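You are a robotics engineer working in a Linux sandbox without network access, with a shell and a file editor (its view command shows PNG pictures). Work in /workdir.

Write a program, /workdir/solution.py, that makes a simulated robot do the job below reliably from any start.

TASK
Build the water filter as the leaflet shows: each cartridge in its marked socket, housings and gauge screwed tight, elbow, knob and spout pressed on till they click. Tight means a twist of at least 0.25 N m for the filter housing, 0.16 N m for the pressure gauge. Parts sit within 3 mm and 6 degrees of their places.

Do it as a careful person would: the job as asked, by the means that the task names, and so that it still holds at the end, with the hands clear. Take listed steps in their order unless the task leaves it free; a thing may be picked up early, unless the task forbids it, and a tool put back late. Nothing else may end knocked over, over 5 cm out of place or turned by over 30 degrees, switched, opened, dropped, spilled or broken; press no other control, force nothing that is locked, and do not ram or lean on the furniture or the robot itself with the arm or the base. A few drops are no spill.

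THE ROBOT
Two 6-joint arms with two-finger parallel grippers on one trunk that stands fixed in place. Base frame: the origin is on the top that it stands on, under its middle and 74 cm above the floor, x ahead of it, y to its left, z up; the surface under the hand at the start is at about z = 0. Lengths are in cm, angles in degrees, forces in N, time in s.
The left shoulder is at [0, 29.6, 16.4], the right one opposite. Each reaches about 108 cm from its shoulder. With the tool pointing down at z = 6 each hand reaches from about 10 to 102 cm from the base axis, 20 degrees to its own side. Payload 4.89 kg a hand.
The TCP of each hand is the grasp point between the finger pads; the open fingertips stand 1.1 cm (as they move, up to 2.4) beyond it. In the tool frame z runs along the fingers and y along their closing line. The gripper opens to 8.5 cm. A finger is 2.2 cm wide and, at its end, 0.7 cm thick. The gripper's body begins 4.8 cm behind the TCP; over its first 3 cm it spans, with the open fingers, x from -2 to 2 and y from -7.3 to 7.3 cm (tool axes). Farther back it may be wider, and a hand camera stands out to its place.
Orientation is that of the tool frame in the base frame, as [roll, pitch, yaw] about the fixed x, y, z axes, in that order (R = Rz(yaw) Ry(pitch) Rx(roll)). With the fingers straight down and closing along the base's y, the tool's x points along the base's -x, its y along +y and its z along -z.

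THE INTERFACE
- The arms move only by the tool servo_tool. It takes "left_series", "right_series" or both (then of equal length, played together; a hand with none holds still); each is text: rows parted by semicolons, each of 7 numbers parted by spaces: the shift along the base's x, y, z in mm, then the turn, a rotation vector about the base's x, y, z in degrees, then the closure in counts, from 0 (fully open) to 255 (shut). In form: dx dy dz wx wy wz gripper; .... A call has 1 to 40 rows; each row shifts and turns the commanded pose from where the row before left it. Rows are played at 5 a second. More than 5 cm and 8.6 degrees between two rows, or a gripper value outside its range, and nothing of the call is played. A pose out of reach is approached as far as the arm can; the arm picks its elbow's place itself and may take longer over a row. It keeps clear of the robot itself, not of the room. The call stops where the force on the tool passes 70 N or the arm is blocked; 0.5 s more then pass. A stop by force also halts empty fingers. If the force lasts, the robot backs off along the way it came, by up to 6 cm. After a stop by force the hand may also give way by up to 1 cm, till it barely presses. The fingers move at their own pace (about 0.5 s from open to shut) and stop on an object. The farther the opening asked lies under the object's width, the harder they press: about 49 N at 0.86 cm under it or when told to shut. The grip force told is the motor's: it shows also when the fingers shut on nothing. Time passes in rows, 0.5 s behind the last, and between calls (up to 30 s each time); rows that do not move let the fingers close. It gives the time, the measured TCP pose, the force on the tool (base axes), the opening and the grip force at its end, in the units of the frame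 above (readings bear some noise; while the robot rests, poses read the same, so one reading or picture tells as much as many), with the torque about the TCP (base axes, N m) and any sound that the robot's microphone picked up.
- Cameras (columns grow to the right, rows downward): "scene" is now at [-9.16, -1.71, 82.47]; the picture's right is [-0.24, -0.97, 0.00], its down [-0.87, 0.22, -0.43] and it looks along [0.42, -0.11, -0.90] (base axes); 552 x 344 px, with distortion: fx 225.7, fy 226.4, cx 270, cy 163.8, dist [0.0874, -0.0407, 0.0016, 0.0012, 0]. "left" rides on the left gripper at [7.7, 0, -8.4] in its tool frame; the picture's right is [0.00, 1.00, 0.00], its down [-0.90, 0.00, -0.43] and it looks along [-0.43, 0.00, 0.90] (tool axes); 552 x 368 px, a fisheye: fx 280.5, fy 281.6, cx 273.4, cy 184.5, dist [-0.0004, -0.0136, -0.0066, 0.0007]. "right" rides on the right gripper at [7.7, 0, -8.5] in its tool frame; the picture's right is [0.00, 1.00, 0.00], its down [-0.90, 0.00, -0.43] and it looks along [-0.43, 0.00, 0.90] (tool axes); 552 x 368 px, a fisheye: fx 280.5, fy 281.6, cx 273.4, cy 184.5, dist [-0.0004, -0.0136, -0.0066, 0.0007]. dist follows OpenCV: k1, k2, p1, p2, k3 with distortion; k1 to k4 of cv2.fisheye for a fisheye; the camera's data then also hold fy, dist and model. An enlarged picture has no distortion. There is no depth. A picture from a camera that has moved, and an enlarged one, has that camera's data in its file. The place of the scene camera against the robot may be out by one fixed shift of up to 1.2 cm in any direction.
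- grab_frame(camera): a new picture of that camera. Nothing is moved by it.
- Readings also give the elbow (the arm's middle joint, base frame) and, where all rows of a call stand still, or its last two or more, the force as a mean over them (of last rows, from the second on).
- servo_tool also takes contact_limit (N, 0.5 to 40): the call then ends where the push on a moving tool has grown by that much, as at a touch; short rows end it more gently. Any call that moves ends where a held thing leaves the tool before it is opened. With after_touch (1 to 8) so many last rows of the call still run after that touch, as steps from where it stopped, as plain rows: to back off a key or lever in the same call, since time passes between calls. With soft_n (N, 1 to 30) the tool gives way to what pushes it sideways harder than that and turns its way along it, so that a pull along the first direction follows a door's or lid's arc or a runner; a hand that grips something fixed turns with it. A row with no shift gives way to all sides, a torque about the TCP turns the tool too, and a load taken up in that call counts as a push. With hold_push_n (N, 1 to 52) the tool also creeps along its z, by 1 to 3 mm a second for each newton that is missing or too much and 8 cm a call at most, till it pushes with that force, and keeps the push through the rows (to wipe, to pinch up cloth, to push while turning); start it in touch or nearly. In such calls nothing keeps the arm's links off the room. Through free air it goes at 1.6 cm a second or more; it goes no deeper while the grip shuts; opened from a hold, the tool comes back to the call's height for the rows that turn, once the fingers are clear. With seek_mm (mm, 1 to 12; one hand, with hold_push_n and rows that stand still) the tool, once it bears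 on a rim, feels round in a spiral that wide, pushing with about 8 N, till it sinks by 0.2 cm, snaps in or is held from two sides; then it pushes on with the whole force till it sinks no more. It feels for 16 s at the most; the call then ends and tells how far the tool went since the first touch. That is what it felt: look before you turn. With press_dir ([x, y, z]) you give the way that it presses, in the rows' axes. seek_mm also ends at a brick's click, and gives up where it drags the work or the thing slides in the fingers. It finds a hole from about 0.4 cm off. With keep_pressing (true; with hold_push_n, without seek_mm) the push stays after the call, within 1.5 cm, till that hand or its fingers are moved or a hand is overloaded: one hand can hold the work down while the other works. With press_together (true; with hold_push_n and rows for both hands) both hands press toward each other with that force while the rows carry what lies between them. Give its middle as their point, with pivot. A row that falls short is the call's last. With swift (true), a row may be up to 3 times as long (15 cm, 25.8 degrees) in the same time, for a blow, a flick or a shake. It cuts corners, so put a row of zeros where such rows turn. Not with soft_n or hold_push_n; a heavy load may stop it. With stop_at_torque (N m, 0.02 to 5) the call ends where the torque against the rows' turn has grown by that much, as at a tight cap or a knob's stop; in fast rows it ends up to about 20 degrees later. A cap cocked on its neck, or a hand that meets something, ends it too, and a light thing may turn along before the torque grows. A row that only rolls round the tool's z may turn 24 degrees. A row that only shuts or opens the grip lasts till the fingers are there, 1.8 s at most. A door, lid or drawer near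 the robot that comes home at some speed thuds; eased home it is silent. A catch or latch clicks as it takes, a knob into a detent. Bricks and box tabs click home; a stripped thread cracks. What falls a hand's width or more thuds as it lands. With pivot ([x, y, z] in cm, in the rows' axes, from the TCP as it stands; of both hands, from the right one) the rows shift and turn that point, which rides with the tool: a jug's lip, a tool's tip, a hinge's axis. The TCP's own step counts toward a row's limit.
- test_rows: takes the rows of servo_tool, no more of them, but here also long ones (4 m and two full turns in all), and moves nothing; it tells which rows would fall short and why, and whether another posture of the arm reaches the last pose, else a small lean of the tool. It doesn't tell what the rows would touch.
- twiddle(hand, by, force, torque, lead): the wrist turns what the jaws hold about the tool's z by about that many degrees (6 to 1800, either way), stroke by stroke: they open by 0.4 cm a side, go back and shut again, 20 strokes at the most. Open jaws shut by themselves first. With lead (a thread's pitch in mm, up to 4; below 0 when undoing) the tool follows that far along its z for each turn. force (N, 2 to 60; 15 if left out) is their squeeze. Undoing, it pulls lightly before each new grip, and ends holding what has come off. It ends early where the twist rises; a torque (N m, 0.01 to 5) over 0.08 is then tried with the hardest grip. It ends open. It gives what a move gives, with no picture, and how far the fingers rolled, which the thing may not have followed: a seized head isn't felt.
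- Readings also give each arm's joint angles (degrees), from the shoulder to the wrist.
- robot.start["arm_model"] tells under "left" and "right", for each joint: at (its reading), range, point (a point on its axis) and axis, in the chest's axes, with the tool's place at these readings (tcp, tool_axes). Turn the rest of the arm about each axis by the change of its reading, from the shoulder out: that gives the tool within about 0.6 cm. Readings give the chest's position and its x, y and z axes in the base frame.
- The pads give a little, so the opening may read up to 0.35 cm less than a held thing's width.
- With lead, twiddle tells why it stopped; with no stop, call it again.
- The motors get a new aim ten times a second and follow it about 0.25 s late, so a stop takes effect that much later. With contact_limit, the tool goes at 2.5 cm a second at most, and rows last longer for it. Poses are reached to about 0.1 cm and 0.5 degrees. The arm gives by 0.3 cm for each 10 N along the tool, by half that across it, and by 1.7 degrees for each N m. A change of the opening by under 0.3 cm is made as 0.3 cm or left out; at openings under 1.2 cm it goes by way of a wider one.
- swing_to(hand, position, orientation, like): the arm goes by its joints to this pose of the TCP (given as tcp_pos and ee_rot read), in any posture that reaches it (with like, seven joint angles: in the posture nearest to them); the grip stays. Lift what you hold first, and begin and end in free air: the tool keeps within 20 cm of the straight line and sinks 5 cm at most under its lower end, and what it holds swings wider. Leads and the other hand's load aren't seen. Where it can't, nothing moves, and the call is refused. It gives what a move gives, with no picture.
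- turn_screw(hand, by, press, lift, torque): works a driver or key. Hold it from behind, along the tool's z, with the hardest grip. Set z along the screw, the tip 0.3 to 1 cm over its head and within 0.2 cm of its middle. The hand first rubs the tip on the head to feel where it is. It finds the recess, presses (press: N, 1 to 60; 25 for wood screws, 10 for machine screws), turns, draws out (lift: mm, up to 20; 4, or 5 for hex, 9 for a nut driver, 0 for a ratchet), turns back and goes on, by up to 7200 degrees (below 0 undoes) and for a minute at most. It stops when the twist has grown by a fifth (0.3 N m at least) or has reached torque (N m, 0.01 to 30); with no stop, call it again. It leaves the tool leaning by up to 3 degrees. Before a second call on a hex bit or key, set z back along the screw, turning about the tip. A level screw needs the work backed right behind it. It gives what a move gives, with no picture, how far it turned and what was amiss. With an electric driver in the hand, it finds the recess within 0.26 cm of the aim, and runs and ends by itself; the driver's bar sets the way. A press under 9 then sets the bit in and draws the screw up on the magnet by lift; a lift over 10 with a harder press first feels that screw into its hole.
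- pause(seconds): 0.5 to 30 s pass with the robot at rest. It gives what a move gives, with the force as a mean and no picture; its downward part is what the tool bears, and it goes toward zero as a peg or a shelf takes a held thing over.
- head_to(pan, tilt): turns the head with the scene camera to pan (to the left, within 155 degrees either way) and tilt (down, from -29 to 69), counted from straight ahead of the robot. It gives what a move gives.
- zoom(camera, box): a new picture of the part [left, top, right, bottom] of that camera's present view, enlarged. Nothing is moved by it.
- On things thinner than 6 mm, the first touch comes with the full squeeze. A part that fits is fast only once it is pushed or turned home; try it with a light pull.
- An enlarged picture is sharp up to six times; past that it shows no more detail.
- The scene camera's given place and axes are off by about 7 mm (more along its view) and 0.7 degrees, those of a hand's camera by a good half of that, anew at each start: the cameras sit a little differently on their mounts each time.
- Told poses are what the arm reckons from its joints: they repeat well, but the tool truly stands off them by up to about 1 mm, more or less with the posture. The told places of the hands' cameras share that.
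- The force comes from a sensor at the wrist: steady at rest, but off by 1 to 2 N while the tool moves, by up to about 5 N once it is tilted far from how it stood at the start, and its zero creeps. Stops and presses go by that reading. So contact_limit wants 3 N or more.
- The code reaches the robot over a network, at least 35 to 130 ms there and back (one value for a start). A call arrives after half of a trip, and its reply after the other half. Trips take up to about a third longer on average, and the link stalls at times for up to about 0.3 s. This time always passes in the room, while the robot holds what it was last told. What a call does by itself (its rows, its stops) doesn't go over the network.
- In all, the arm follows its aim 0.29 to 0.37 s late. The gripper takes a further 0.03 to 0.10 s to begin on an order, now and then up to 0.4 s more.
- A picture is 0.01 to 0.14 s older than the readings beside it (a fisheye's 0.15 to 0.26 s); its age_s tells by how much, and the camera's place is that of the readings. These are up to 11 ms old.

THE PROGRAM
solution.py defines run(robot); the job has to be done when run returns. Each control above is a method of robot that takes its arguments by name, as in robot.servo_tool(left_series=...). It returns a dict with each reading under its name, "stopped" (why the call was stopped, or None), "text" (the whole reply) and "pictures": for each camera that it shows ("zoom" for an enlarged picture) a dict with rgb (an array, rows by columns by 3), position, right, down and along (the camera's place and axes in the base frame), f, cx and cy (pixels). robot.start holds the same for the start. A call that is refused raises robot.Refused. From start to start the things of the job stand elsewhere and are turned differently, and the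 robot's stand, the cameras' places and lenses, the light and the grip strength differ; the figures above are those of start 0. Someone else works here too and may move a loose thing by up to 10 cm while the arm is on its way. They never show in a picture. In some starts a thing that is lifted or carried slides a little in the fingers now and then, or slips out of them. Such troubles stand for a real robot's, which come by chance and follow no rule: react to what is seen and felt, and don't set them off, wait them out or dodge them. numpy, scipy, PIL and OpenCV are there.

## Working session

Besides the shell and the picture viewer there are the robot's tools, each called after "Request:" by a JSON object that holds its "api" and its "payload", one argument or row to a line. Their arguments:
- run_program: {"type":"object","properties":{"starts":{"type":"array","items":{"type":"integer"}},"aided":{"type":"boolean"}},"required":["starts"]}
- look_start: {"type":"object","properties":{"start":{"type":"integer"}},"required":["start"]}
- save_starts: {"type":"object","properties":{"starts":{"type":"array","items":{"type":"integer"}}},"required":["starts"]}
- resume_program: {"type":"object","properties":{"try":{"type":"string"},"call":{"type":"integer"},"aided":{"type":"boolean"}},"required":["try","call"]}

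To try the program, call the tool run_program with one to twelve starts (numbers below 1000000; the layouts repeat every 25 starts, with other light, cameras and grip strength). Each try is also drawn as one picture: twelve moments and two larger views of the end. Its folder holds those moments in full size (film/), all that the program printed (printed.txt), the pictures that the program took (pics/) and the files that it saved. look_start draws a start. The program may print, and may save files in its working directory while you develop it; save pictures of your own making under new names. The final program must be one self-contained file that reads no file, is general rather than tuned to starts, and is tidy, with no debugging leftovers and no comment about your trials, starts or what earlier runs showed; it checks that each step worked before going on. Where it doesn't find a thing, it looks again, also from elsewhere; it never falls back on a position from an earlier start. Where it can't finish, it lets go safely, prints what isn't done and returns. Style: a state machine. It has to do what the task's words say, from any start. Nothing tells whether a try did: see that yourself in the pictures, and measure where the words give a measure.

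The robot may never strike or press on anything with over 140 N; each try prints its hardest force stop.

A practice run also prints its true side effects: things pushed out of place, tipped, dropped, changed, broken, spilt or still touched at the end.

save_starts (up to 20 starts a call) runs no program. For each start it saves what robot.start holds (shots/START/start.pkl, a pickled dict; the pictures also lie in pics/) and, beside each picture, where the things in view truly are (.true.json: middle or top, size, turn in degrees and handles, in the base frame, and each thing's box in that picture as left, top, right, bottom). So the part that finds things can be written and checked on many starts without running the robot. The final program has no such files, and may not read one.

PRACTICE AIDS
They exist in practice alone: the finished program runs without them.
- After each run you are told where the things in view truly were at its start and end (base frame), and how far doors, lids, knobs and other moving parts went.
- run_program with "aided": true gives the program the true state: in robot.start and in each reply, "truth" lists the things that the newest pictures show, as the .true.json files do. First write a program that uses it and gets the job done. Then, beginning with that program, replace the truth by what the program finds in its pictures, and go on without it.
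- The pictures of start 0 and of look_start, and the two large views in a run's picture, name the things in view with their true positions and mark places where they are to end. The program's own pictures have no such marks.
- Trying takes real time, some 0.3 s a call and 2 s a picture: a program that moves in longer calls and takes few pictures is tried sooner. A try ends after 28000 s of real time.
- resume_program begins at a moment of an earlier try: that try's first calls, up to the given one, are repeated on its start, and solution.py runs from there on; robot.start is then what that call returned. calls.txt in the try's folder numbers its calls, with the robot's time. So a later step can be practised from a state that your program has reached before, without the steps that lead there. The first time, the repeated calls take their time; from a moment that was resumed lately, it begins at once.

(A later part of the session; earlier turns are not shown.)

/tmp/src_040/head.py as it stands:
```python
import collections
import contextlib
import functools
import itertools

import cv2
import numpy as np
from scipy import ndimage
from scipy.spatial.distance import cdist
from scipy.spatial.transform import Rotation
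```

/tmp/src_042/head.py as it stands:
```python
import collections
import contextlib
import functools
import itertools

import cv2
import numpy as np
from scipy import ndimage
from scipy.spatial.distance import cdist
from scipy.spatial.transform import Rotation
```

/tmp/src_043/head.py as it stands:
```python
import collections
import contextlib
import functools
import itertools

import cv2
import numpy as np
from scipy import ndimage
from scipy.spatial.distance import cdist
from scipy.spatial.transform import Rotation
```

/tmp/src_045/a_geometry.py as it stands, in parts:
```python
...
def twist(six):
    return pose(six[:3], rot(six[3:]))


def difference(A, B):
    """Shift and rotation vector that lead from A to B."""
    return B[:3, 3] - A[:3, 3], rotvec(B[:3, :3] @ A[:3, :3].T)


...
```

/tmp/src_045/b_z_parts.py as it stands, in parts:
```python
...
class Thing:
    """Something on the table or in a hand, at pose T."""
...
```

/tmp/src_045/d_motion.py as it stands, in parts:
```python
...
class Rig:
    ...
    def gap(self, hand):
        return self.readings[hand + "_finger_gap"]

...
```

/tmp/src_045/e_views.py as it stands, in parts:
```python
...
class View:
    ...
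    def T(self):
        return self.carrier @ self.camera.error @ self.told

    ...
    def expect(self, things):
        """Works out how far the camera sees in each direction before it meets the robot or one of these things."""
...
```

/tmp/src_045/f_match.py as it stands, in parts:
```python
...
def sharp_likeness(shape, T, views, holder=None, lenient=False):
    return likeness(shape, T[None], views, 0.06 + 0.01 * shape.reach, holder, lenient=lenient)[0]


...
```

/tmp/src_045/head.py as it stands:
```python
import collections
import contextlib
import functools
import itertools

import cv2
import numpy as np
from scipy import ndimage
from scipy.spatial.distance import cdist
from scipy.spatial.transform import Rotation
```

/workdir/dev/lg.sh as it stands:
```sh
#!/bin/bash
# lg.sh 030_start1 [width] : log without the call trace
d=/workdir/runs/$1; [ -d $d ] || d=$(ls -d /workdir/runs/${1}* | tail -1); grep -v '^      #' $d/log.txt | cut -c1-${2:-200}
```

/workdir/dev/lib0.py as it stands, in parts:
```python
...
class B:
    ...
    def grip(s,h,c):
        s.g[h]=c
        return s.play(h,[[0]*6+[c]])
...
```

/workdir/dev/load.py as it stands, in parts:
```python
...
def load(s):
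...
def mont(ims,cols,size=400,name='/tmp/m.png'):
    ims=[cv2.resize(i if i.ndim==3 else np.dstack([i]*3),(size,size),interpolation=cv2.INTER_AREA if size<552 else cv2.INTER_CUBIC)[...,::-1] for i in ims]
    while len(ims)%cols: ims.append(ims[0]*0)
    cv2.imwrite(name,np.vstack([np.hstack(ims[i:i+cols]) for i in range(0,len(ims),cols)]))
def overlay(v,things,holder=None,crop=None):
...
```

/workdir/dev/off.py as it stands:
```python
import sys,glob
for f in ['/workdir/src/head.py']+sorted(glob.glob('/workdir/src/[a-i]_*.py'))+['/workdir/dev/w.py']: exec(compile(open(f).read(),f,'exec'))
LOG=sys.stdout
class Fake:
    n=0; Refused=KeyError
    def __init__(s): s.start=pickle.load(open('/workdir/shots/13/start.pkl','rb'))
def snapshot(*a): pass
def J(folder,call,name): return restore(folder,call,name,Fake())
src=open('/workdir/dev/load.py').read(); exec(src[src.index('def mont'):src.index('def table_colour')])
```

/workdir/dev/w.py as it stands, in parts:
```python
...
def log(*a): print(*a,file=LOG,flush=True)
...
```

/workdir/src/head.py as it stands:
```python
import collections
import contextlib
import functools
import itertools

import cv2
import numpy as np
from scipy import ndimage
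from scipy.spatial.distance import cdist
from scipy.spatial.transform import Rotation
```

```bash
cd /workdir; sed -n '/--- parts in a hand/,/def refind_base/p' src/h_eyes.py; cat src/e_views.py
```

```text
    # --- parts in a hand ---
    def weigh_up(self, hand, views, spread):
        """Sets how the held part sits in a hand by the views. Gives its likeness."""
        def guesses():
            """Where it may sit, and give or take how much: as it was taken, slid a little, or hanging by one end."""
            yield in_hand, spread, *np.minimum(np.degrees(spread / shape.reach), PLAY.get(thing.kind, (10, 10)))
            yield in_hand, 2.0, *np.minimum(np.degrees(2.0 / shape.reach), (25, 12))
            if best < LIKELY:
                centre, steps = apply(in_hand, shape.centre), np.arange(-shape.reach, shape.reach, 1.0)
                swings = np.array([turned(in_hand, angle * EY, centre) for angle in range(0, 360, 15)])
                poses = moved(swings[:, None], [[x - centre[0], 0, z - centre[2]] for x in steps for z in steps + 1])
                yield search(shape, poses.reshape(-1, 4, 4), views, 1.0, [1, 0.2, 1, 3, 10, 6], 2, hand)[0], 0.5, 6, 6

        rig = self.rig
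        thing, in_hand = rig.load[hand]
        self.expect(views, [thing])
        shape, best = thing.shape, 0.0
        for guess, slide, swing, spin in guesses():
            score, found = track(shape, guess, views, [slide, 0.15, slide, 2, swing, spin], hand)
            if score > max(best * 1.25, GLIMPSED - 0.05):
                best, rig.load[hand], thing.T = score, (thing, found), rig.tool(hand) @ found
            if best > SEEN:
                break
        if not best:
            raise Setback(f"the {thing.kind} isn't to be seen in the {hand} hand")
        return best

    # --- the base and what is on it ---
    def seating(self, part, views):
        """The likeness of a mounted part in the views, and by what shift it is out of its place."""
        self.expect(views, [part])
        score, T = track(part.shape, part.T, views, [0.08, 0.08, 0.5, 3, 3, 1])
        return score, difference(part.T, T)[0]

    def move_base(self, T):
        change = T @ inv(self.base.T)
        for thing in self.mounted:
            thing.T = change @ thing.T
        self.base.T = T

    def anchor(self, views, spread):
        """Sets the base's pose by the views, then each view's place by the base. Gives the base's likeness."""
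        base = self.base
        self.expect(views, [base])
        T = track(base.shape, base.T, views, [spread, spread, 0, 0, 0, 3 * spread])[1]
        score = sharp_likeness(base.shape, T, views, lenient=True)
        if score > GLIMPSED:
            self.move_base(T)
            for view in views:
                view.carrier = T @ inv(fit(base.shape, T, [view], [0.15, 0.15, 0.1, 0.3, 0.3, 0.3], 0.25)) @ view.carrier
        return score

    def refind_base(self):


# ----------------------------------------------------------------------------
# Seeing: the hands' cameras and their enlarged pictures
# ----------------------------------------------------------------------------
def sight_line(azimuth, slant):
    """A direction that leans by so many degrees from straight down."""
    return heading(azimuth) * np.sin(np.radians(slant)) - EZ * np.cos(np.radians(slant))


SIGHTS = np.array([-EZ] + [sight_line(azimuth, slant) for slant in (12, 24, 36, 48, 62) for azimuth in range(0, 360, 30)])


def camera_pose(picture):
    return frame(picture["position"], picture["along"], picture["down"])


class Camera:
    """A camera. Its error is the correction of its told place, in the frame of what carries it."""

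    def __init__(self, rig, name):
        self.rig, self.name = rig, name
        self.lens = rig.robot.start["pictures"][name]
        self.place = inv(self.carrier()) @ camera_pose(self.lens)
        self.error = np.eye(4)
        self.table = np.zeros(4)  # how the table looks to it

    def carrier(self):
        return np.eye(4)

    def view(self, point, size):
        """An enlarged picture of a square of this size round a point."""
        x, y, z = local = apply(inv(self.carrier() @ self.error @ self.place), point)
        lens, off_axis = self.lens, np.arctan2(np.hypot(x, y), z)
        height, width = lens["rgb"].shape[:2]
        middle = np.array([lens["cx"], lens["cy"]]) + lens["f"] * off_axis * unit([x, y])
        half = min(max(lens["f"] * np.arctan(size / 2 / norm(local)), 40), height / 2 - 1)
        middle = np.clip(middle, half, [width - half, height - half])
        box = [int(v) for v in (*(middle - half), *(middle - half + int(2 * half)))]
        return View(self.rig.note(self.rig.robot.zoom(camera=self.name, box=box))["pictures"]["zoom"], self)

    def learn_table(self, views):
        """Takes the look of the table from the views, of which it fills the most."""
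        spots = np.mgrid[-4:60:2, -50:51:2, :1].reshape(3, -1).T
        looks = []
        for view in views:
            view.expect(self.rig.things)
            row, column, seen = view.shows(apply(inv(view.T), spots))
            looks.append(view.colours[row >> 1, column >> 1][seen])
        if sum(map(len, looks)) > 20:
            self.table = np.median(np.vstack(looks).astype(np.float32), 0)


class HeadCamera(Camera):
    def face(self, point):
        x, y, z = point - self.place[:3, 3]
        self.rig.note(self.rig.robot.head_to(pan=yaw_of([x, y]), tilt=min(yaw_of([np.hypot(x, y), -z]), 68.0)))
        self.place = camera_pose(self.rig.note(self.rig.robot.grab_frame(camera=self.name))["pictures"][self.name])


class HandCamera(Camera):
    def __init__(self, rig, hand):
        super().__init__(rig, hand)
        raised = twist([0, 0, 0, -11, 0, 0]) @ inv(self.place)  # the fingers fill the picture's lower part
        self.aims = np.array([[frame((0, 0, 0), sight, heading(yaw)) @ raised for yaw in range(0, 360, 30)] for sight in SIGHTS])

    def carrier(self):
        return self.rig.tool(self.name)

    def vantage(self, point, distance, wanted, yaw=None, skip=(), others=None):
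        """The cost and the joints of the best posture that shows a point from about a wanted side, or None.

        It keeps clear of the other arm at all the joints given as others."""
        rig, hand = self.rig, self.name
        others = [rig.aside(hand)] if others is None else others
        eyes = point - distance * SIGHTS
        Q = rig.arms[hand].solve(moved(self.aims, eyes[:, None]))
        cost = np.degrees(np.arccos(np.clip(SIGHTS @ unit(np.atleast_2d(wanted)).T, -1, 1))).min(1)
        line = point - np.linspace(3, distance, 30)[:, None] * SIGHTS[:, None]
        cost += 60 * (rig.room_for(line, 0.0, skip, floor=-9) < 0.8)
        a, b, r = rig.arms[OTHER[hand]].links(others[0])
        for ends, radii in (((a[:13], b[:13]), r[:13]), (POLE[:2], POLE[2])):
            cost += 60 * (segment_gaps(eyes[:, None], line[:, :1], *ends) - radii < 1).any(1)
        cost = cost[:, None] + np.abs(Q - rig.joints(hand)).sum(-1) / 40
        if yaw is not None:
            cost += np.abs(wrap(np.arange(0, 360, 30) - yaw)) / 4
        order = np.argsort(cost, axis=None)[:np.isfinite(cost).sum()]
        for first in range(0, len(order), 24):
            batch = np.unravel_index(order[first:first + 24], cost.shape)
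            a, b, r = rig.arms[hand].links(Q[batch])
            ends = eyes[batch[0], None] + 6 * SIGHTS[batch[0], None], line[batch[0], :1]
            good = (segment_gaps(*ends, a[:, :8], b[:, :8]) - r[:8] > 1.5).all(1)
            for other in others:
                good &= rig.room(hand, Q[batch], floor=rig.floor, other=other) > TRAVEL_ROOM + 0.5
            if good.any():
                return cost[batch][good.argmax()], Q[batch][good.argmax()]
        return None


class View:
    """A picture without distortion, and how the robot stood when it was taken."""

    def __init__(self, picture, camera):
        rig = camera.rig
        self.camera, self.rgb = camera, picture["rgb"]
        self.f, self.middle = picture["f"], np.array([picture["cx"], picture["cy"]])
        self.tools = {hand: rig.tool(hand) for hand in HANDS}
        self.gaps = {hand: rig.gap(hand) for hand in HANDS}
        self.links = {hand: rig.arms[hand].links(rig.joints(hand)) for hand in HANDS}
        self.carrier = camera.carrier()
        self.told = inv(self.carrier) @ camera_pose(picture)

    def closer(self, thing):
        """A close view of a thing from the same place, while the robot still stands so."""
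        view = self.camera.view(thing.centre, 2 * thing.shape.reach + 4)
        view.carrier = self.carrier
        return view

    @property
    def T(self):
        return self.carrier @ self.camera.error @ self.told

    @functools.lru_cache(maxsize=5)
    def logs(self):
        """The smoothed logarithm of the picture."""
        return cv2.GaussianBlur(np.log(self.rgb.astype(np.float32) + 20), (0, 0), 1.0)

    def colours(self):
        """The look of every other pixel, as in MATERIALS but not yet set against the table."""
        red, green, blue = cv2.GaussianBlur(self.logs(), (0, 0), 1.2).transpose(2, 0, 1)
        busy = cv2.blur((self.edge_distance.min(0) == 0).astype(np.float32), (11, 11))
        looks = np.dstack([(red + green + blue) / 3, red - green, blue - green, busy])
        glare = np.clip((looks[..., :1] - 5.52) / 0.08, 0, 1)  # what is burnt out has lost its hue, and counts as white
        looks[..., 1:3] += glare * ((self.camera.table + LOOKS[MATERIAL["white"]])[1:3] - looks[..., 1:3])
        return cv2.resize(looks, None, fx=0.5, fy=0.5).astype(np.float16)

    def edge_distance(self):
        """For eight directions, how many pixels away the nearest edge of that direction is."""
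        dx, dy = (cv2.Sobel(self.logs(), -1, *order) / 8 for order in ((1, 0), (0, 1)))
        strength = np.hypot(dx, dy)
        level = 4000 * np.clip(2.2 * np.median(strength.max(2)), 0.012, 0.02)
        edges = cv2.Canny(*[(4000 * d).astype(np.int16) for d in (dx, dy)], level, 1.6 * level, L2gradient=True) > 0
        dx, dy = (np.take_along_axis(d, strength.argmax(2)[..., None], 2)[..., 0] for d in (dx, dy))
        direction = np.arctan2(dx, -dy) * 8 / np.pi
        free = [~(edges & (np.abs((direction - k + 4) % 8 - 4) < 1.1)) for k in range(8)]
        return np.array([cv2.distanceTransform(f.astype(np.uint8), cv2.DIST_L2, 3).clip(0, 255) for f in free], np.uint8)

    def pixels(self, local):
        """Where points in the camera's frame show."""
        return local[..., :2] / np.maximum(local[..., 2:], 0.5) * self.f + self.middle

    def rays(self, pixels):
        return unit(np.column_stack([(pixels - self.middle) / self.f, np.ones(len(pixels))])) @ self.T[:3, :3].T

    def expect(self, things):
        """Works out how far the camera sees in each direction before it meets the robot or one of these things."""
        eye, self.range = self.T[:3, 3], np.full((self.rgb.shape[0] // 4, self.rgb.shape[1] // 4), 999.0)
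        rays = self.rays(np.mgrid[:self.range.shape[1], :self.range.shape[0]].T.reshape(-1, 2) * 4 + 1.5)
        depth = self.range.reshape(-1)
        solids = [(thing.shape, thing.T) for thing in (STAND, *things)]
        capsules = list(zip(*POLE))
        for hand in HANDS:
            solids.append((hand_shape(round(self.gaps[hand], 1)), self.tools[hand]))
            capsules += list(zip(*self.links[hand]))[:7 if hand == self.camera.name else 11]
        for a, b, radius in capsules:
            for centre in np.linspace(a, b, int(2 * norm(b - a) / radius) + 2) - eye:
                ahead = rays @ centre
                covered = (ahead > 0) & (centre @ centre - ahead ** 2 < (1.2 * radius + 0.4) ** 2)
                depth[covered] = np.minimum(depth[covered], norm(centre) - radius)
        for shape, T in solids:
            centre = apply(T, shape.centre) - eye
            near = np.flatnonzero(centre @ centre - np.maximum(rays @ centre, 0) ** 2 < shape.reach ** 2)
            if len(near):
                depth[near] = np.minimum(depth[near], shape.cast(apply(inv(T), eye), rays[near] @ T[:3, :3])[0])
        self.range = np.pad(ndimage.minimum_filter(self.range, 3)[1:-1, 1:-1], 1)

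    def shows(self, local):
        """The pixels (row, column) of points in the camera's frame, and whether they are in plain view."""
        u = self.pixels(local) + 0.5
        row, column = (u[..., k].clip(0, 4 * self.range.shape[1 - k] - 1).astype(int) for k in (1, 0))
        far = np.sqrt((local * local).sum(-1))
        return row, column, (far < self.range[row >> 2, column >> 2] + 0.9) & (local[..., 2] > 2)

    def share(self, thing):
        """How much of a thing is in plain view."""
        return self.shows(apply(inv(self.T) @ thing.T, thing.shape.skin))[2].mean()
```

```bash
cd /workdir; dev/lg.sh 045_start162 230 | sed -n '/NEXT_STEP.*elbow/,/NEXT_STEP.*gauge/p'; echo; dev/lg.sh 045_start165 230 | sed -n '/NEXT_STEP.*elbow/,/NEXT_STEP.*gauge/p'; ls runs | tail -42 | tr '\n' ' '
```

```text
NEXT_STEP #729 t1508 cpu162 elbow
LOCATE #729 t1508 cpu162 elbow
    follow #731 elbow 0.72 views 1 at [ 28.48 -51.81   0.87] moved [ 0.01 -0.08 -0.  ] [-0.1 -0.  -0.2] 
PICK #731 t1514 cpu162 elbow
    pick #731 right side lean 12 on True
    follow #735 elbow 0.76 views 1 at [ 28.49 -51.75   0.89] moved [0.01 0.06 0.02] [-0.2  0.  -0. ] 
    follow #735 elbow 0.80 views 2 at [ 28.48 -51.75   0.93] moved [-0.01 -0.    0.04] [-0. -0.  0.] 
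PASS_OVER #741 t1537 cpu164 elbow
    meeting #741 lean 22 at [43.78 18.69 16.9 ]
    weigh_up #746 0.68 views 2 in-hand change [ 0.   -0.01 -0.03] [-0.6  0.4  0. ] foot [43.78 18.57 16.91] 
    weigh_up #749 0.68 views 2 in-hand change [ 0.03  0.01 -0.08] [ 2.4 -2.3  0.4] foot [43.78 18.52 16.99] 
CARRY #756 t1566 cpu166 elbow
AIM #759 t1582 cpu167 elbow
    anchor #761 0.76 moved [ 0.06  0.11 -0.  ] [-0.  -0.  -0.5] nudges ['[ 0.   -0.01 -0.02]', '[-0.01 -0.01  0.03]'] 
    weigh_up #763 0.63 views 2 in-hand change [0.26 0.03 0.07] [ 0.8 -0.4 -5.6] foot [45.59  1.41 12.67] 
    anchor #770 0.69 moved [-0.03 -0.   -0.  ] [-0.   0.  -0.3] nudges ['[ 0.06 -0.02 -0.07]', '[0.04 0.01 0.03]'] 
    weigh_up #772 0.62 views 2 in-hand change [-0.01 -0.01  0.02] [-0.1  1.  -0.2] foot [45.99  1.49  6.51] 
INSERT #773 t1593 cpu169 elbow
    push #775 9 N foot 4.56 (entered 5.50 home 4.50) click False
    push #776 22 N foot 4.55 (entered 5.50 home 4.50) click False
    push #777 35 N foot 4.41 (entered 5.50 home 4.50) click False
PRESS #782 t1608 cpu169 elbow
    push #786 50 N foot 4.45 (entered 5.50 home 4.50) click True
    lift_off #790 high -0.08
TICK_OFF #790 t1623 cpu169 elbow
NEXT_STEP #791 t1624 cpu169 gauge

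NEXT_STEP #749 t1556 cpu145 elbow
LOCATE #749 t1556 cpu145 elbow
    follow #751 elbow 0.75 views 1 at [ 38.4  -25.83   0.89] moved [ 0.15 -0.05 -0.17] [1.9 1.1 1.2] 
PICK #751 t1562 cpu145 elbow
    pick #751 left side lean 0 on True
    follow #756 elbow 0.77 views 1 at [ 38.39 -25.69   0.9 ] moved [-0.    0.14  0.01] [-0.   0.2  0.2] 
    follow #756 elbow 0.76 views 2 at [ 38.39 -25.74   0.88] moved [-0.   -0.05 -0.02] [ 0.2 -0.1 -0.2] 
PASS_OVER #762 t1591 cpu149 elbow
    meeting #762 lean 22 at [20.22  5.21 16.79]
    weigh_up #767 0.85 views 2 in-hand change [ 0.09  0.02 -0.18] [ 0.1 -0.1 -1.1] foot [20.26  5.18 16.97] 
    weigh_up #770 0.82 views 2 in-hand change [0.01 0.   0.  ] [-0.4  0.8  0.2] foot [20.27  5.17 16.97] 
CARRY #777 t1621 cpu150 elbow
AIM #781 t1642 cpu151 elbow
    anchor #783 0.77 moved [-0.11  0.18 -0.  ] [-0.   0.   0.1] nudges ['[-0.04 -0.01  0.  ]', '[ 0.05 -0.    0.  ]'] 
    weigh_up #785 0.71 views 2 in-hand change [ 0.08 -0.01 -0.1 ] [-0.8 -0.3  0.1] foot [36.94  5.66 12.69] 
    anchor #792 0.72 moved [0.08 0.17 0.  ] [-0. -0.  0.] nudges ['[ 0.01  0.03 -0.01]', '[ 0.01  0.07 -0.01]'] 
    weigh_up #794 0.72 views 2 in-hand change [-0.04 -0.02 -0.  ] [-0.2 -0.1 -0. ] foot [36.8   5.87  6.55] 
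INSERT #795 t1654 cpu154 elbow
    push #797 9 N foot 5.04 (entered 5.50 home 4.50) click False
    push #798 22 N foot 4.61 (entered 5.50 home 4.50) click False
    push #799 35 N foot 4.37 (entered 5.50 home 4.50) click False
PRESS #804 t1668 cpu154 elbow
    push #812 50 N foot 4.48 (entered 5.50 home 4.50) click True
    lift_off #816 high -0.09
TICK_OFF #816 t1698 cpu155 elbow
NEXT_STEP #817 t1700 cpu155 gauge
038_start110 038_start111 038_start115 038_start116 038_start118 038_start119 038_start120 038_start121 039_start110 040_start106 041_start100 042_start101 042_start102 042_start103 042_start109 042_start117 042_start122 042_start123 042_start125 042_start131 042_start135 043_start152 043_start154 043_start155 043_start157 043_start159 043_start161 043_start163 043_start164 043_start168 043_start172 044_start164 045_start150 045_start152 045_start158 045_start162 045_start165 045_start166 045_start168 045_start169 045_start170 045_start189 
```

```bash
cd /workdir; export OMP_NUM_THREADS=1; cat dev/load.py | sed -n '/def mont/,/def table_colour/p'; ls runs/045_start162 | grep -v -E 'view_|state_' ; cat > /tmp/t1.py <<'E'
exec(open('/workdir/dev/off.py').read())
job=J('045_start162',773,'insert'); rig=job.rig; part=job.part
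print([ (v.camera.name,v.call) for v in job.recent])
print(job.hand, job.grip.way, job.grip.T.round(2), rig.gap(job.hand))
print(difference(np.eye(4),rig.load[job.hand][1]@job.grip.T))
ims=[]
for v in job.recent:
    if v.call in (762,763,771,772):
        th=Thing('elbow',v.tools[job.hand]@rig.load[job.hand][1])
        ims+= [v.rgb.copy(), overlay(v,[th])]
mont(ims,4)
E
python3 /tmp/t1.py
```

```text
def mont(ims,cols,size=400,name='/tmp/m.png'):
    ims=[cv2.resize(i if i.ndim==3 else np.dstack([i]*3),(size,size),interpolation=cv2.INTER_AREA if size<552 else cv2.INTER_CUBIC)[...,::-1] for i in ims]
    while len(ims)%cols: ims.append(ims[0]*0)
    cv2.imwrite(name,np.vstack([np.hstack(ims[i:i+cols]) for i in range(0,len(ims),cols)]))
def overlay(v,things,holder=None,crop=None):
    S=2; im=cv2.resize((255*(v.rgb/255.)**.8).astype(np.uint8),None,fx=S,fy=S,interpolation=cv2.INTER_CUBIC); us=[]
    for t in things:
        C=to_camera(v,holder)@t.T
        if apply(C,t.shape.centre)[2]<4: continue
        P,_,w=t.shape.edges(inv(C)[:3,3],200+20*t.shape.reach); X=apply(C,P); ok=v.shows(X)[2] if hasattr(v,'range') else np.ones(len(P),bool)
        for u,k,ww in zip((v.pixels(X)+.5)*S-.5,ok,w):
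            if np.abs(u).max()<5000: cv2.circle(im,(int(round(u[0])),int(round(u[1]))),1,((255,0,0) if ww>.5 else (255,255,0)) if k else (0,255,255),-1)
        us.append(v.pixels(apply(C,t.shape.centre))*S); r=t.shape.reach*v.f/apply(C,t.shape.centre)[2]*S
    if crop: r=int(r*crop); im=cv2.getRectSubPix(im,(2*r,2*r),tuple(map(float,us[0])))
    return im
def table_colour(cams,views):
calls.txt
film
film.png
log.txt
pics
printed.txt
solution.py
[('left', 760), ('right', 761), ('left', 762), ('right', 763), ('left', 769), ('right', 770), ('left', 771), ('right', 772)]
left top [[-0.93  0.   -0.37  1.08]
 [ 0.    1.    0.    0.  ]
 [ 0.37  0.   -0.93  3.79]
 [ 0.    0.    0.    1.  ]] 2.01
(array([0.25, 0.02, 0.11]), array([ 0.64,  0.65, -5.83]))
```

View /tmp/m.png

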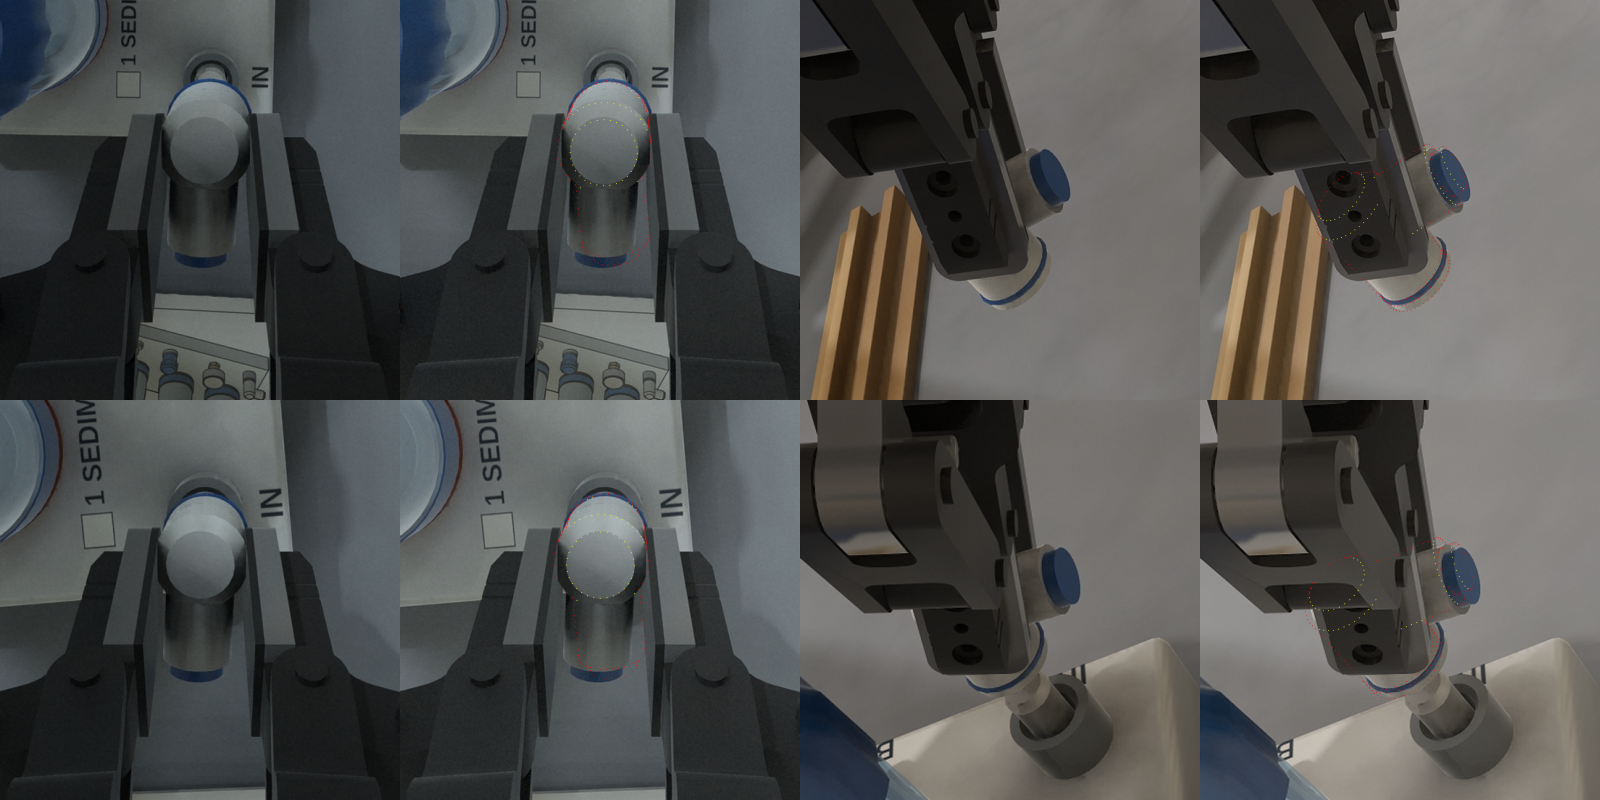

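```bash
cd /workdir; export OMP_NUM_THREADS=1; cat > /tmp/t2.py <<'E'
exec(open('/workdir/dev/off.py').read())
import os
for fo in sorted(glob.glob('runs/04[235]_start*')):
    L=open(fo+'/log.txt').read().split('\n')
    ins=[l for l in L if l.startswith('INSERT') and l.endswith('elbow')]
    if not ins: continue
    call=int(ins[-1].split()[1][1:])
    job=J(os.path.basename(fo),call,'insert'); rig=job.rig; part=job.part; h=job.hand
    views=job.recent[-2:] if job.watcher else job.recent[-1:]
    for v in views: v.expect([t for t in rig.things if t is not part])
    T=rig.load[h][1]
    angs=np.arange(-15,16,1.5)
    out=[]
    for a in angs:
        U=T@twist([0,0,0,0,0,a]); out.append([sharp_likeness(part.shape,U,[v],h,True) for v in views]+[sharp_likeness(part.shape,U,views,h,True)])
    out=np.array(out)
    print(fo[5:],h,'lean %.0f'%((25*job.grip.cost)**.5),'inhand',difference(np.eye(4),T@job.grip.T)[1].round(1),'best spin',angs[out.argmax(0)],out.max(0).round(2),'at0',out[10].round(2))
E
python3 /tmp/t2.py; ls runs/045_start162; tail -5 runs/045_start162/printed.txt; tail -3 runs/045_start162/calls.txt
```

```text
042_start101 right lean 22 inhand [-2.5  0.1  0.2] best spin [0. 0.] [0.72 0.72] at0 [0.72 0.72]
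042_start102 right lean 22 inhand [-1.8  1.2 -2.6] best spin [-1.5 -6.  -1.5] [0.55 0.58 0.63] at0 [0.54 0.56 0.62]
042_start103 right lean 22 inhand [-1.9  0.5  0.4] best spin [0. 6. 0.] [0.69 0.66 0.75] at0 [0.69 0.63 0.75]
042_start109 right lean 22 inhand [-0.2  0.4 -0.5] best spin [  0. -15.   0.] [0.71 0.   0.71] at0 [0.71 0.   0.71]
042_start117 right lean 12 inhand [ 0.1 -1.7 -0.7] best spin [0. 0.] [0.71 0.71] at0 [0.71 0.71]
042_start122 left lean 22 inhand [-0.5 -0.7  1.3] best spin [0. 3. 0.] [0.72 0.59 0.75] at0 [0.72 0.58 0.75]
042_start123 right lean 22 inhand [-1.4 -0.5  1.1] best spin [ 0. 12.  0.] [0.76 0.07 0.76] at0 [0.76 0.   0.76]
042_start125 right lean 22 inhand [-0.5  0.8  0.8] best spin [0. 3. 0.] [0.72 0.69 0.79] at0 [0.72 0.68 0.79]
042_start131 right lean 22 inhand [-1.1 -1.4  0. ] best spin [0.  7.5 0. ] [0.76 0.66 0.81] at0 [0.76 0.63 0.81]
042_start135 right lean 22 inhand [-0.9 -2.5  1.1] best spin [1.5 0.  1.5] [0.73 0.67 0.78] at0 [0.71 0.67 0.78]
043_start154 right lean 22 inhand [-1.2 -0.7 -0.6] best spin [0. 0. 0.] [0.71 0.59 0.77] at0 [0.71 0.59 0.77]
043_start155 left lean 22 inhand [ 2.7  4.2 -7.7] best spin [0. 0. 0.] [0.61 0.69 0.73] at0 [0.61 0.69 0.73]
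043_start157 left lean 22 inhand [ 1.7  3.  -4.9] best spin [ 0.  -4.5 -1.5] [0.72 0.46 0.73] at0 [0.72 0.29 0.71]
043_start159 left lean 22 inhand [-1.3 -0.1  0.3] best spin [ 0.  -7.5  0. ] [0.74 0.23 0.75] at0 [0.74 0.19 0.75]
043_start161 right lean 22 inhand [-0.3 -0.2 -1.6] best spin [0. 3. 0.] [0.72 0.51 0.73] at0 [0.72 0.47 0.73]
043_start163 left lean 22 inhand [-0.7 -1.2  1.1] best spin [  0.  -10.5   0. ] [0.72 0.65 0.77] at0 [0.72 0.62 0.77]
043_start172 right lean 22 inhand [ 0.  -3.2 -0.2] best spin [0.  1.5 0. ] [0.73 0.4  0.74] at0 [0.73 0.39 0.74]
045_start150 right lean 12 inhand [-0.1 -0.9  0.4] best spin [ 0.  -9.   1.5] [0.71 0.68 0.77] at0 [0.71 0.65 0.77]
045_start152 right lean 22 inhand [-0.4 -1.3  2.6] best spin [ 0. 12.  0.] [0.69 0.66 0.75] at0 [0.69 0.63 0.75]
045_start158 left lean 22 inhand [-0.9 -0.2  1.7] best spin [ 0. 15.  0.] [0.74 0.61 0.78] at0 [0.74 0.6  0.78]
045_start162 left lean 22 inhand [ 0.6  0.6 -5.8] best spin [-9.   1.5 -9. ] [0.68 0.34 0.66] at0 [0.63 0.31 0.62]
045_start165 right lean 22 inhand [-1.1 -0.4  0. ] best spin [  0. -15.   0.] [0.72 0.   0.72] at0 [0.72 0.   0.72]
045_start166 right lean 22 inhand [ 0.2 -1.6  0.2] best spin [0. 0.] [0.72 0.72] at0 [0.72 0.72]
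045_start168 right lean 22 inhand [-0.2  0.9 -1.2] best spin [0.  4.5 0. ] [0.72 0.44 0.71] at0 [0.72 0.44 0.71]
045_start169 right lean 22 inhand [-0.7 -0.5 -0.5] best spin [-1.5  0.   0. ] [0.71 0.62 0.77] at0 [0.71 0.62 0.77]
045_start170 left lean 22 inhand [-0.8 -1.5  0.8] best spin [0. 0.] [0.73 0.73] at0 [0.73 0.73]
045_start189 right lean 22 inhand [0.4 1.3 0.9] best spin [1.5 0.  0. ] [0.74 0.67 0.79] at0 [0.73 0.67 0.79]
calls.txt
film
film.png
log.txt
pics
printed.txt
solution.py
state_0_check_shoulders.pkl
state_1001_pass_over.pkl
state_1017_carry.pkl
state_1019_aim.pkl
state_1035_insert.pkl
state_1044_press.pkl
state_1051_failed.pkl
state_1051_recover.pkl
state_1056_inspect.pkl
state_1061_press.pkl
state_1069_failed.pkl
state_1069_recover.pkl
state_1071_inspect.pkl
state_1075_press.pkl
state_1084_failed.pkl
state_1084_recover.pkl
state_1086_locate.pkl
state_1088_pick.pkl
state_1098_carry.pkl
state_1100_aim.pkl
state_1112_insert.pkl
state_1120_inspect.pkl
state_1125_tick_off.pkl
state_1126_finish.pkl
state_1126_next_step.pkl
state_125_locate.pkl
state_125_next_step.pkl
state_127_pick.pkl
state_137_carry.pkl
state_139_aim.pkl
state_150_insert.pkl
state_153_strip_down.pkl
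state_15_survey.pkl
state_163_inspect.pkl
state_167_tick_off.pkl
state_168_locate.pkl
state_168_next_step.pkl
state_170_pick.pkl
state_180_carry.pkl
state_182_aim.pkl
state_193_insert.pkl
state_196_strip_down.pkl
state_205_inspect.pkl
state_209_tick_off.pkl
state_210_locate.pkl
state_210_next_step.pkl
state_212_pick.pkl
state_222_carry.pkl
state_224_aim.pkl
state_235_insert.pkl
state_238_strip_down.pkl
state_247_inspect.pkl
state_252_tick_off.pkl
state_253_locate.pkl
state_253_next_step.pkl
state_255_pick.pkl
state_265_carry.pkl
state_267_aim.pkl
state_280_insert.pkl
state_289_press.pkl
state_298_tick_off.pkl
state_299_locate.pkl
state_299_next_step.pkl
state_301_pick.pkl
state_311_carry.pkl
state_314_aim.pkl
state_326_insert.pkl
state_335_press.pkl
state_343_tick_off.pkl
state_344_locate.pkl
state_344_next_step.pkl
state_346_pick.pkl
state_356_carry.pkl
state_359_aim.pkl
state_371_insert.pkl
state_380_press.pkl
state_389_tick_off.pkl
state_390_locate.pkl
state_390_next_step.pkl
state_395_pick.pkl
state_405_pass_over.pkl
state_421_carry.pkl
state_424_aim.pkl
state_436_insert.pkl
state_444_screw.pkl
state_479_inspect.pkl
state_484_tick_off.pkl
state_485_locate.pkl
state_485_next_step.pkl
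state_489_pick.pkl
state_499_pass_over.pkl
state_515_carry.pkl
state_518_aim.pkl
state_530_insert.pkl
state_538_screw.pkl
state_577_inspect.pkl
state_581_tick_off.pkl
state_582_locate.pkl
state_582_next_step.pkl
state_586_pick.pkl
state_596_pass_over.pkl
state_612_carry.pkl
state_615_aim.pkl
state_631_insert.pkl
state_638_screw.pkl
state_673_inspect.pkl
state_680_tick_off.pkl
state_681_locate.pkl
state_681_next_step.pkl
state_683_pick.pkl
state_693_carry.pkl
state_696_aim.pkl
state_707_insert.pkl
state_716_press.pkl
state_728_tick_off.pkl
state_729_locate.pkl
state_729_next_step.pkl
state_731_pick.pkl
state_741_pass_over.pkl
state_756_carry.pkl
state_759_aim.pkl
state_773_insert.pkl
state_782_press.pkl
state_790_tick_off.pkl
state_791_locate.pkl
state_791_next_step.pkl
state_793_pick.pkl
state_804_carry.pkl
state_807_aim.pkl
state_820_insert.pkl
state_827_screw.pkl
state_92_next_step.pkl
state_92_search.pkl
state_938_inspect.pkl
state_943_tick_off.pkl
state_944_locate.pkl
state_944_next_step.pkl
state_948_pick.pkl
state_958_carry.pkl
state_961_aim.pkl
state_974_insert.pkl
state_983_inspect.pkl
state_987_tick_off.pkl
state_988_locate.pkl
state_988_next_step.pkl
state_990_pick.pkl
view_1006_856.pkl
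view_1007_32.pkl
view_1009_16.pkl
view_100_648.pkl
view_1010_232.pkl
view_1020_688.pkl
view_1021_152.pkl
view_1022_976.pkl
view_1023_240.pkl
view_1026_768.pkl
view_1027_616.pkl
view_1028_264.pkl
view_1029_352.pkl
view_102_976.pkl
view_1031_904.pkl
view_1032_640.pkl
view_1033_144.pkl
view_1034_104.pkl
view_104_472.pkl
view_1056_488.pkl
view_106_392.pkl
view_1071_224.pkl
view_1086_400.pkl
view_1088_184.pkl
view_1092_984.pkl
view_109_400.pkl
view_1101_272.pkl
view_1102_648.pkl
view_1103_488.pkl
view_1104_896.pkl
view_1108_936.pkl
view_1109_520.pkl
view_1110_352.pkl
view_1111_560.pkl
view_111_904.pkl
view_113_312.pkl
view_115_896.pkl
view_117_560.pkl
view_119_16.pkl
view_11_872.pkl
view_121_264.pkl
view_123_640.pkl
view_125_936.pkl
view_127_568.pkl
view_12_736.pkl
view_131_400.pkl
view_13_272.pkl
view_140_984.pkl
view_141_64.pkl
view_142_144.pkl
view_143_264.pkl
view_146_688.pkl
view_147_600.pkl
view_148_528.pkl
view_149_224.pkl
view_14_168.pkl
view_15_88.pkl
view_166_616.pkl
view_167_200.pkl
view_170_280.pkl
view_174_72.pkl
view_183_408.pkl
view_184_488.pkl
view_185_264.pkl
view_186_224.pkl
view_189_112.pkl
view_18_696.pkl
view_190_240.pkl
view_191_64.pkl
view_192_152.pkl
view_208_728.pkl
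view_209_432.pkl
view_20_184.pkl
view_212_480.pkl
view_216_312.pkl
view_225_104.pkl
view_226_392.pkl
view_227_768.pkl
view_228_152.pkl
view_22_464.pkl
view_231_824.pkl
view_232_944.pkl
view_233_360.pkl
view_234_568.pkl
view_251_560.pkl
view_252_56.pkl
view_255_904.pkl
view_259_64.pkl
view_268_184.pkl
view_269_816.pkl
view_26_800.pkl
view_270_352.pkl
view_271_400.pkl
view_275_264.pkl
view_276_944.pkl
view_277_984.pkl
view_278_144.pkl
view_29_472.pkl
view_301_776.pkl
view_305_656.pkl
view_315_736.pkl
view_316_184.pkl
view_317_776.pkl
view_318_944.pkl
view_31_696.pkl
view_321_520.pkl
view_322_408.pkl
view_323_192.pkl
view_324_56.pkl
view_33_320.pkl
view_346_728.pkl
view_350_312.pkl
view_35_944.pkl
view_360_944.pkl
view_361_776.pkl
view_362_408.pkl
view_363_816.pkl
view_367_104.pkl
view_368_192.pkl
view_369_808.pkl
view_370_432.pkl
view_37_568.pkl
view_393_848.pkl
view_395_488.pkl
view_399_608.pkl
view_39_192.pkl
view_410_904.pkl
view_411_72.pkl
view_413_808.pkl
view_414_600.pkl
view_425_432.pkl
view_426_816.pkl
view_427_352.pkl
view_428_608.pkl
view_42_232.pkl
view_432_32.pkl
view_433_688.pkl
view_434_360.pkl
view_435_984.pkl
view_44_648.pkl
view_46_272.pkl
view_487_64.pkl
view_489_272.pkl
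view_493_56.pkl
view_4_760.pkl
view_504_272.pkl
view_505_688.pkl
view_507_360.pkl
view_508_856.pkl
view_50_520.pkl
view_519_352.pkl
view_520_112.pkl
view_521_936.pkl
view_522_56.pkl
view_525_728.pkl
view_526_656.pkl
view_527_696.pkl
view_528_192.pkl
view_54_352.pkl
view_56_976.pkl
view_584_240.pkl
view_586_736.pkl
view_58_600.pkl
view_590_408.pkl
view_5_496.pkl
view_601_520.pkl
view_602_184.pkl
view_604_696.pkl
view_605_816.pkl
view_60_224.pkl
view_616_192.pkl
view_617_64.pkl
view_618_408.pkl
view_619_440.pkl
view_625_608.pkl
view_626_184.pkl
view_627_392.pkl
view_628_768.pkl
view_62_848.pkl
view_64_472.pkl
view_67_432.pkl
view_683_568.pkl
view_687_808.pkl
view_697_72.pkl
view_698_936.pkl
view_699_144.pkl
view_69_184.pkl
view_6_816.pkl
view_700_184.pkl
view_703_688.pkl
view_704_64.pkl
view_705_360.pkl
view_706_560.pkl
view_71_392.pkl
view_731_312.pkl
view_735_696.pkl
view_73_144.pkl
view_745_152.pkl
view_746_688.pkl
view_748_472.pkl
view_749_976.pkl
view_75_728.pkl
view_760_640.pkl
view_761_144.pkl
view_762_488.pkl
view_763_696.pkl
view_769_104.pkl
view_770_232.pkl
view_771_600.pkl
view_772_392.pkl
view_78_856.pkl
view_793_400.pkl
view_798_608.pkl
view_7_568.pkl
view_808_568.pkl
view_809_32.pkl
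view_80_816.pkl
view_810_264.pkl
view_811_232.pkl
view_814_768.pkl
view_815_976.pkl
view_816_272.pkl
view_817_808.pkl
view_82_400.pkl
view_84_984.pkl
view_87_904.pkl
view_89_528.pkl
view_92_688.pkl
view_946_200.pkl
view_948_600.pkl
view_94_320.pkl
view_952_856.pkl
view_962_72.pkl
view_963_280.pkl
view_964_568.pkl
view_965_808.pkl
view_968_984.pkl
view_969_16.pkl
view_96_568.pkl
view_970_64.pkl
view_971_936.pkl
view_98_272.pkl
view_990_624.pkl
view_995_240.pkl
  in press #1069
setback: the spout doesn't go home
  in press #1084
setback: the spout doesn't go home
end #1129 t2229 cpu204 left 0 mem 335
1127 2227.0 s servo_tool
1128 2228.9 s head_to
1129 2228.9 s grab_frame
```

```bash
cd /workdir; export OMP_NUM_THREADS=1; cat > /tmp/t3.py <<'E'
exec(open('/workdir/dev/off.py').read())
import os
ims=[]
for fo in ['043_start155','043_start157','045_start165','042_start102','045_start152','045_start158','042_start135','045_start162']:
    L=open('runs/'+fo+'/log.txt').read().split('\n')
    ins=[l for l in L if l.startswith('INSERT') and l.endswith('elbow')]
    call=int(ins[-1].split()[1][1:])
    job=J(fo,call,'insert'); rig=job.rig; part=job.part; h=job.hand
    v=job.recent[-2] if job.watcher else job.recent[-1]
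    v.expect([t for t in rig.things if t is not part])
    v.rgb=(255*(v.rgb/255.)**.7).astype(np.uint8)
    ims.append(overlay(v,[Thing('elbow',rig.load[h][1])],h,1.05))
mont(ims,4,450)
E
python3 /tmp/t3.py
```

```text
(no output)
```

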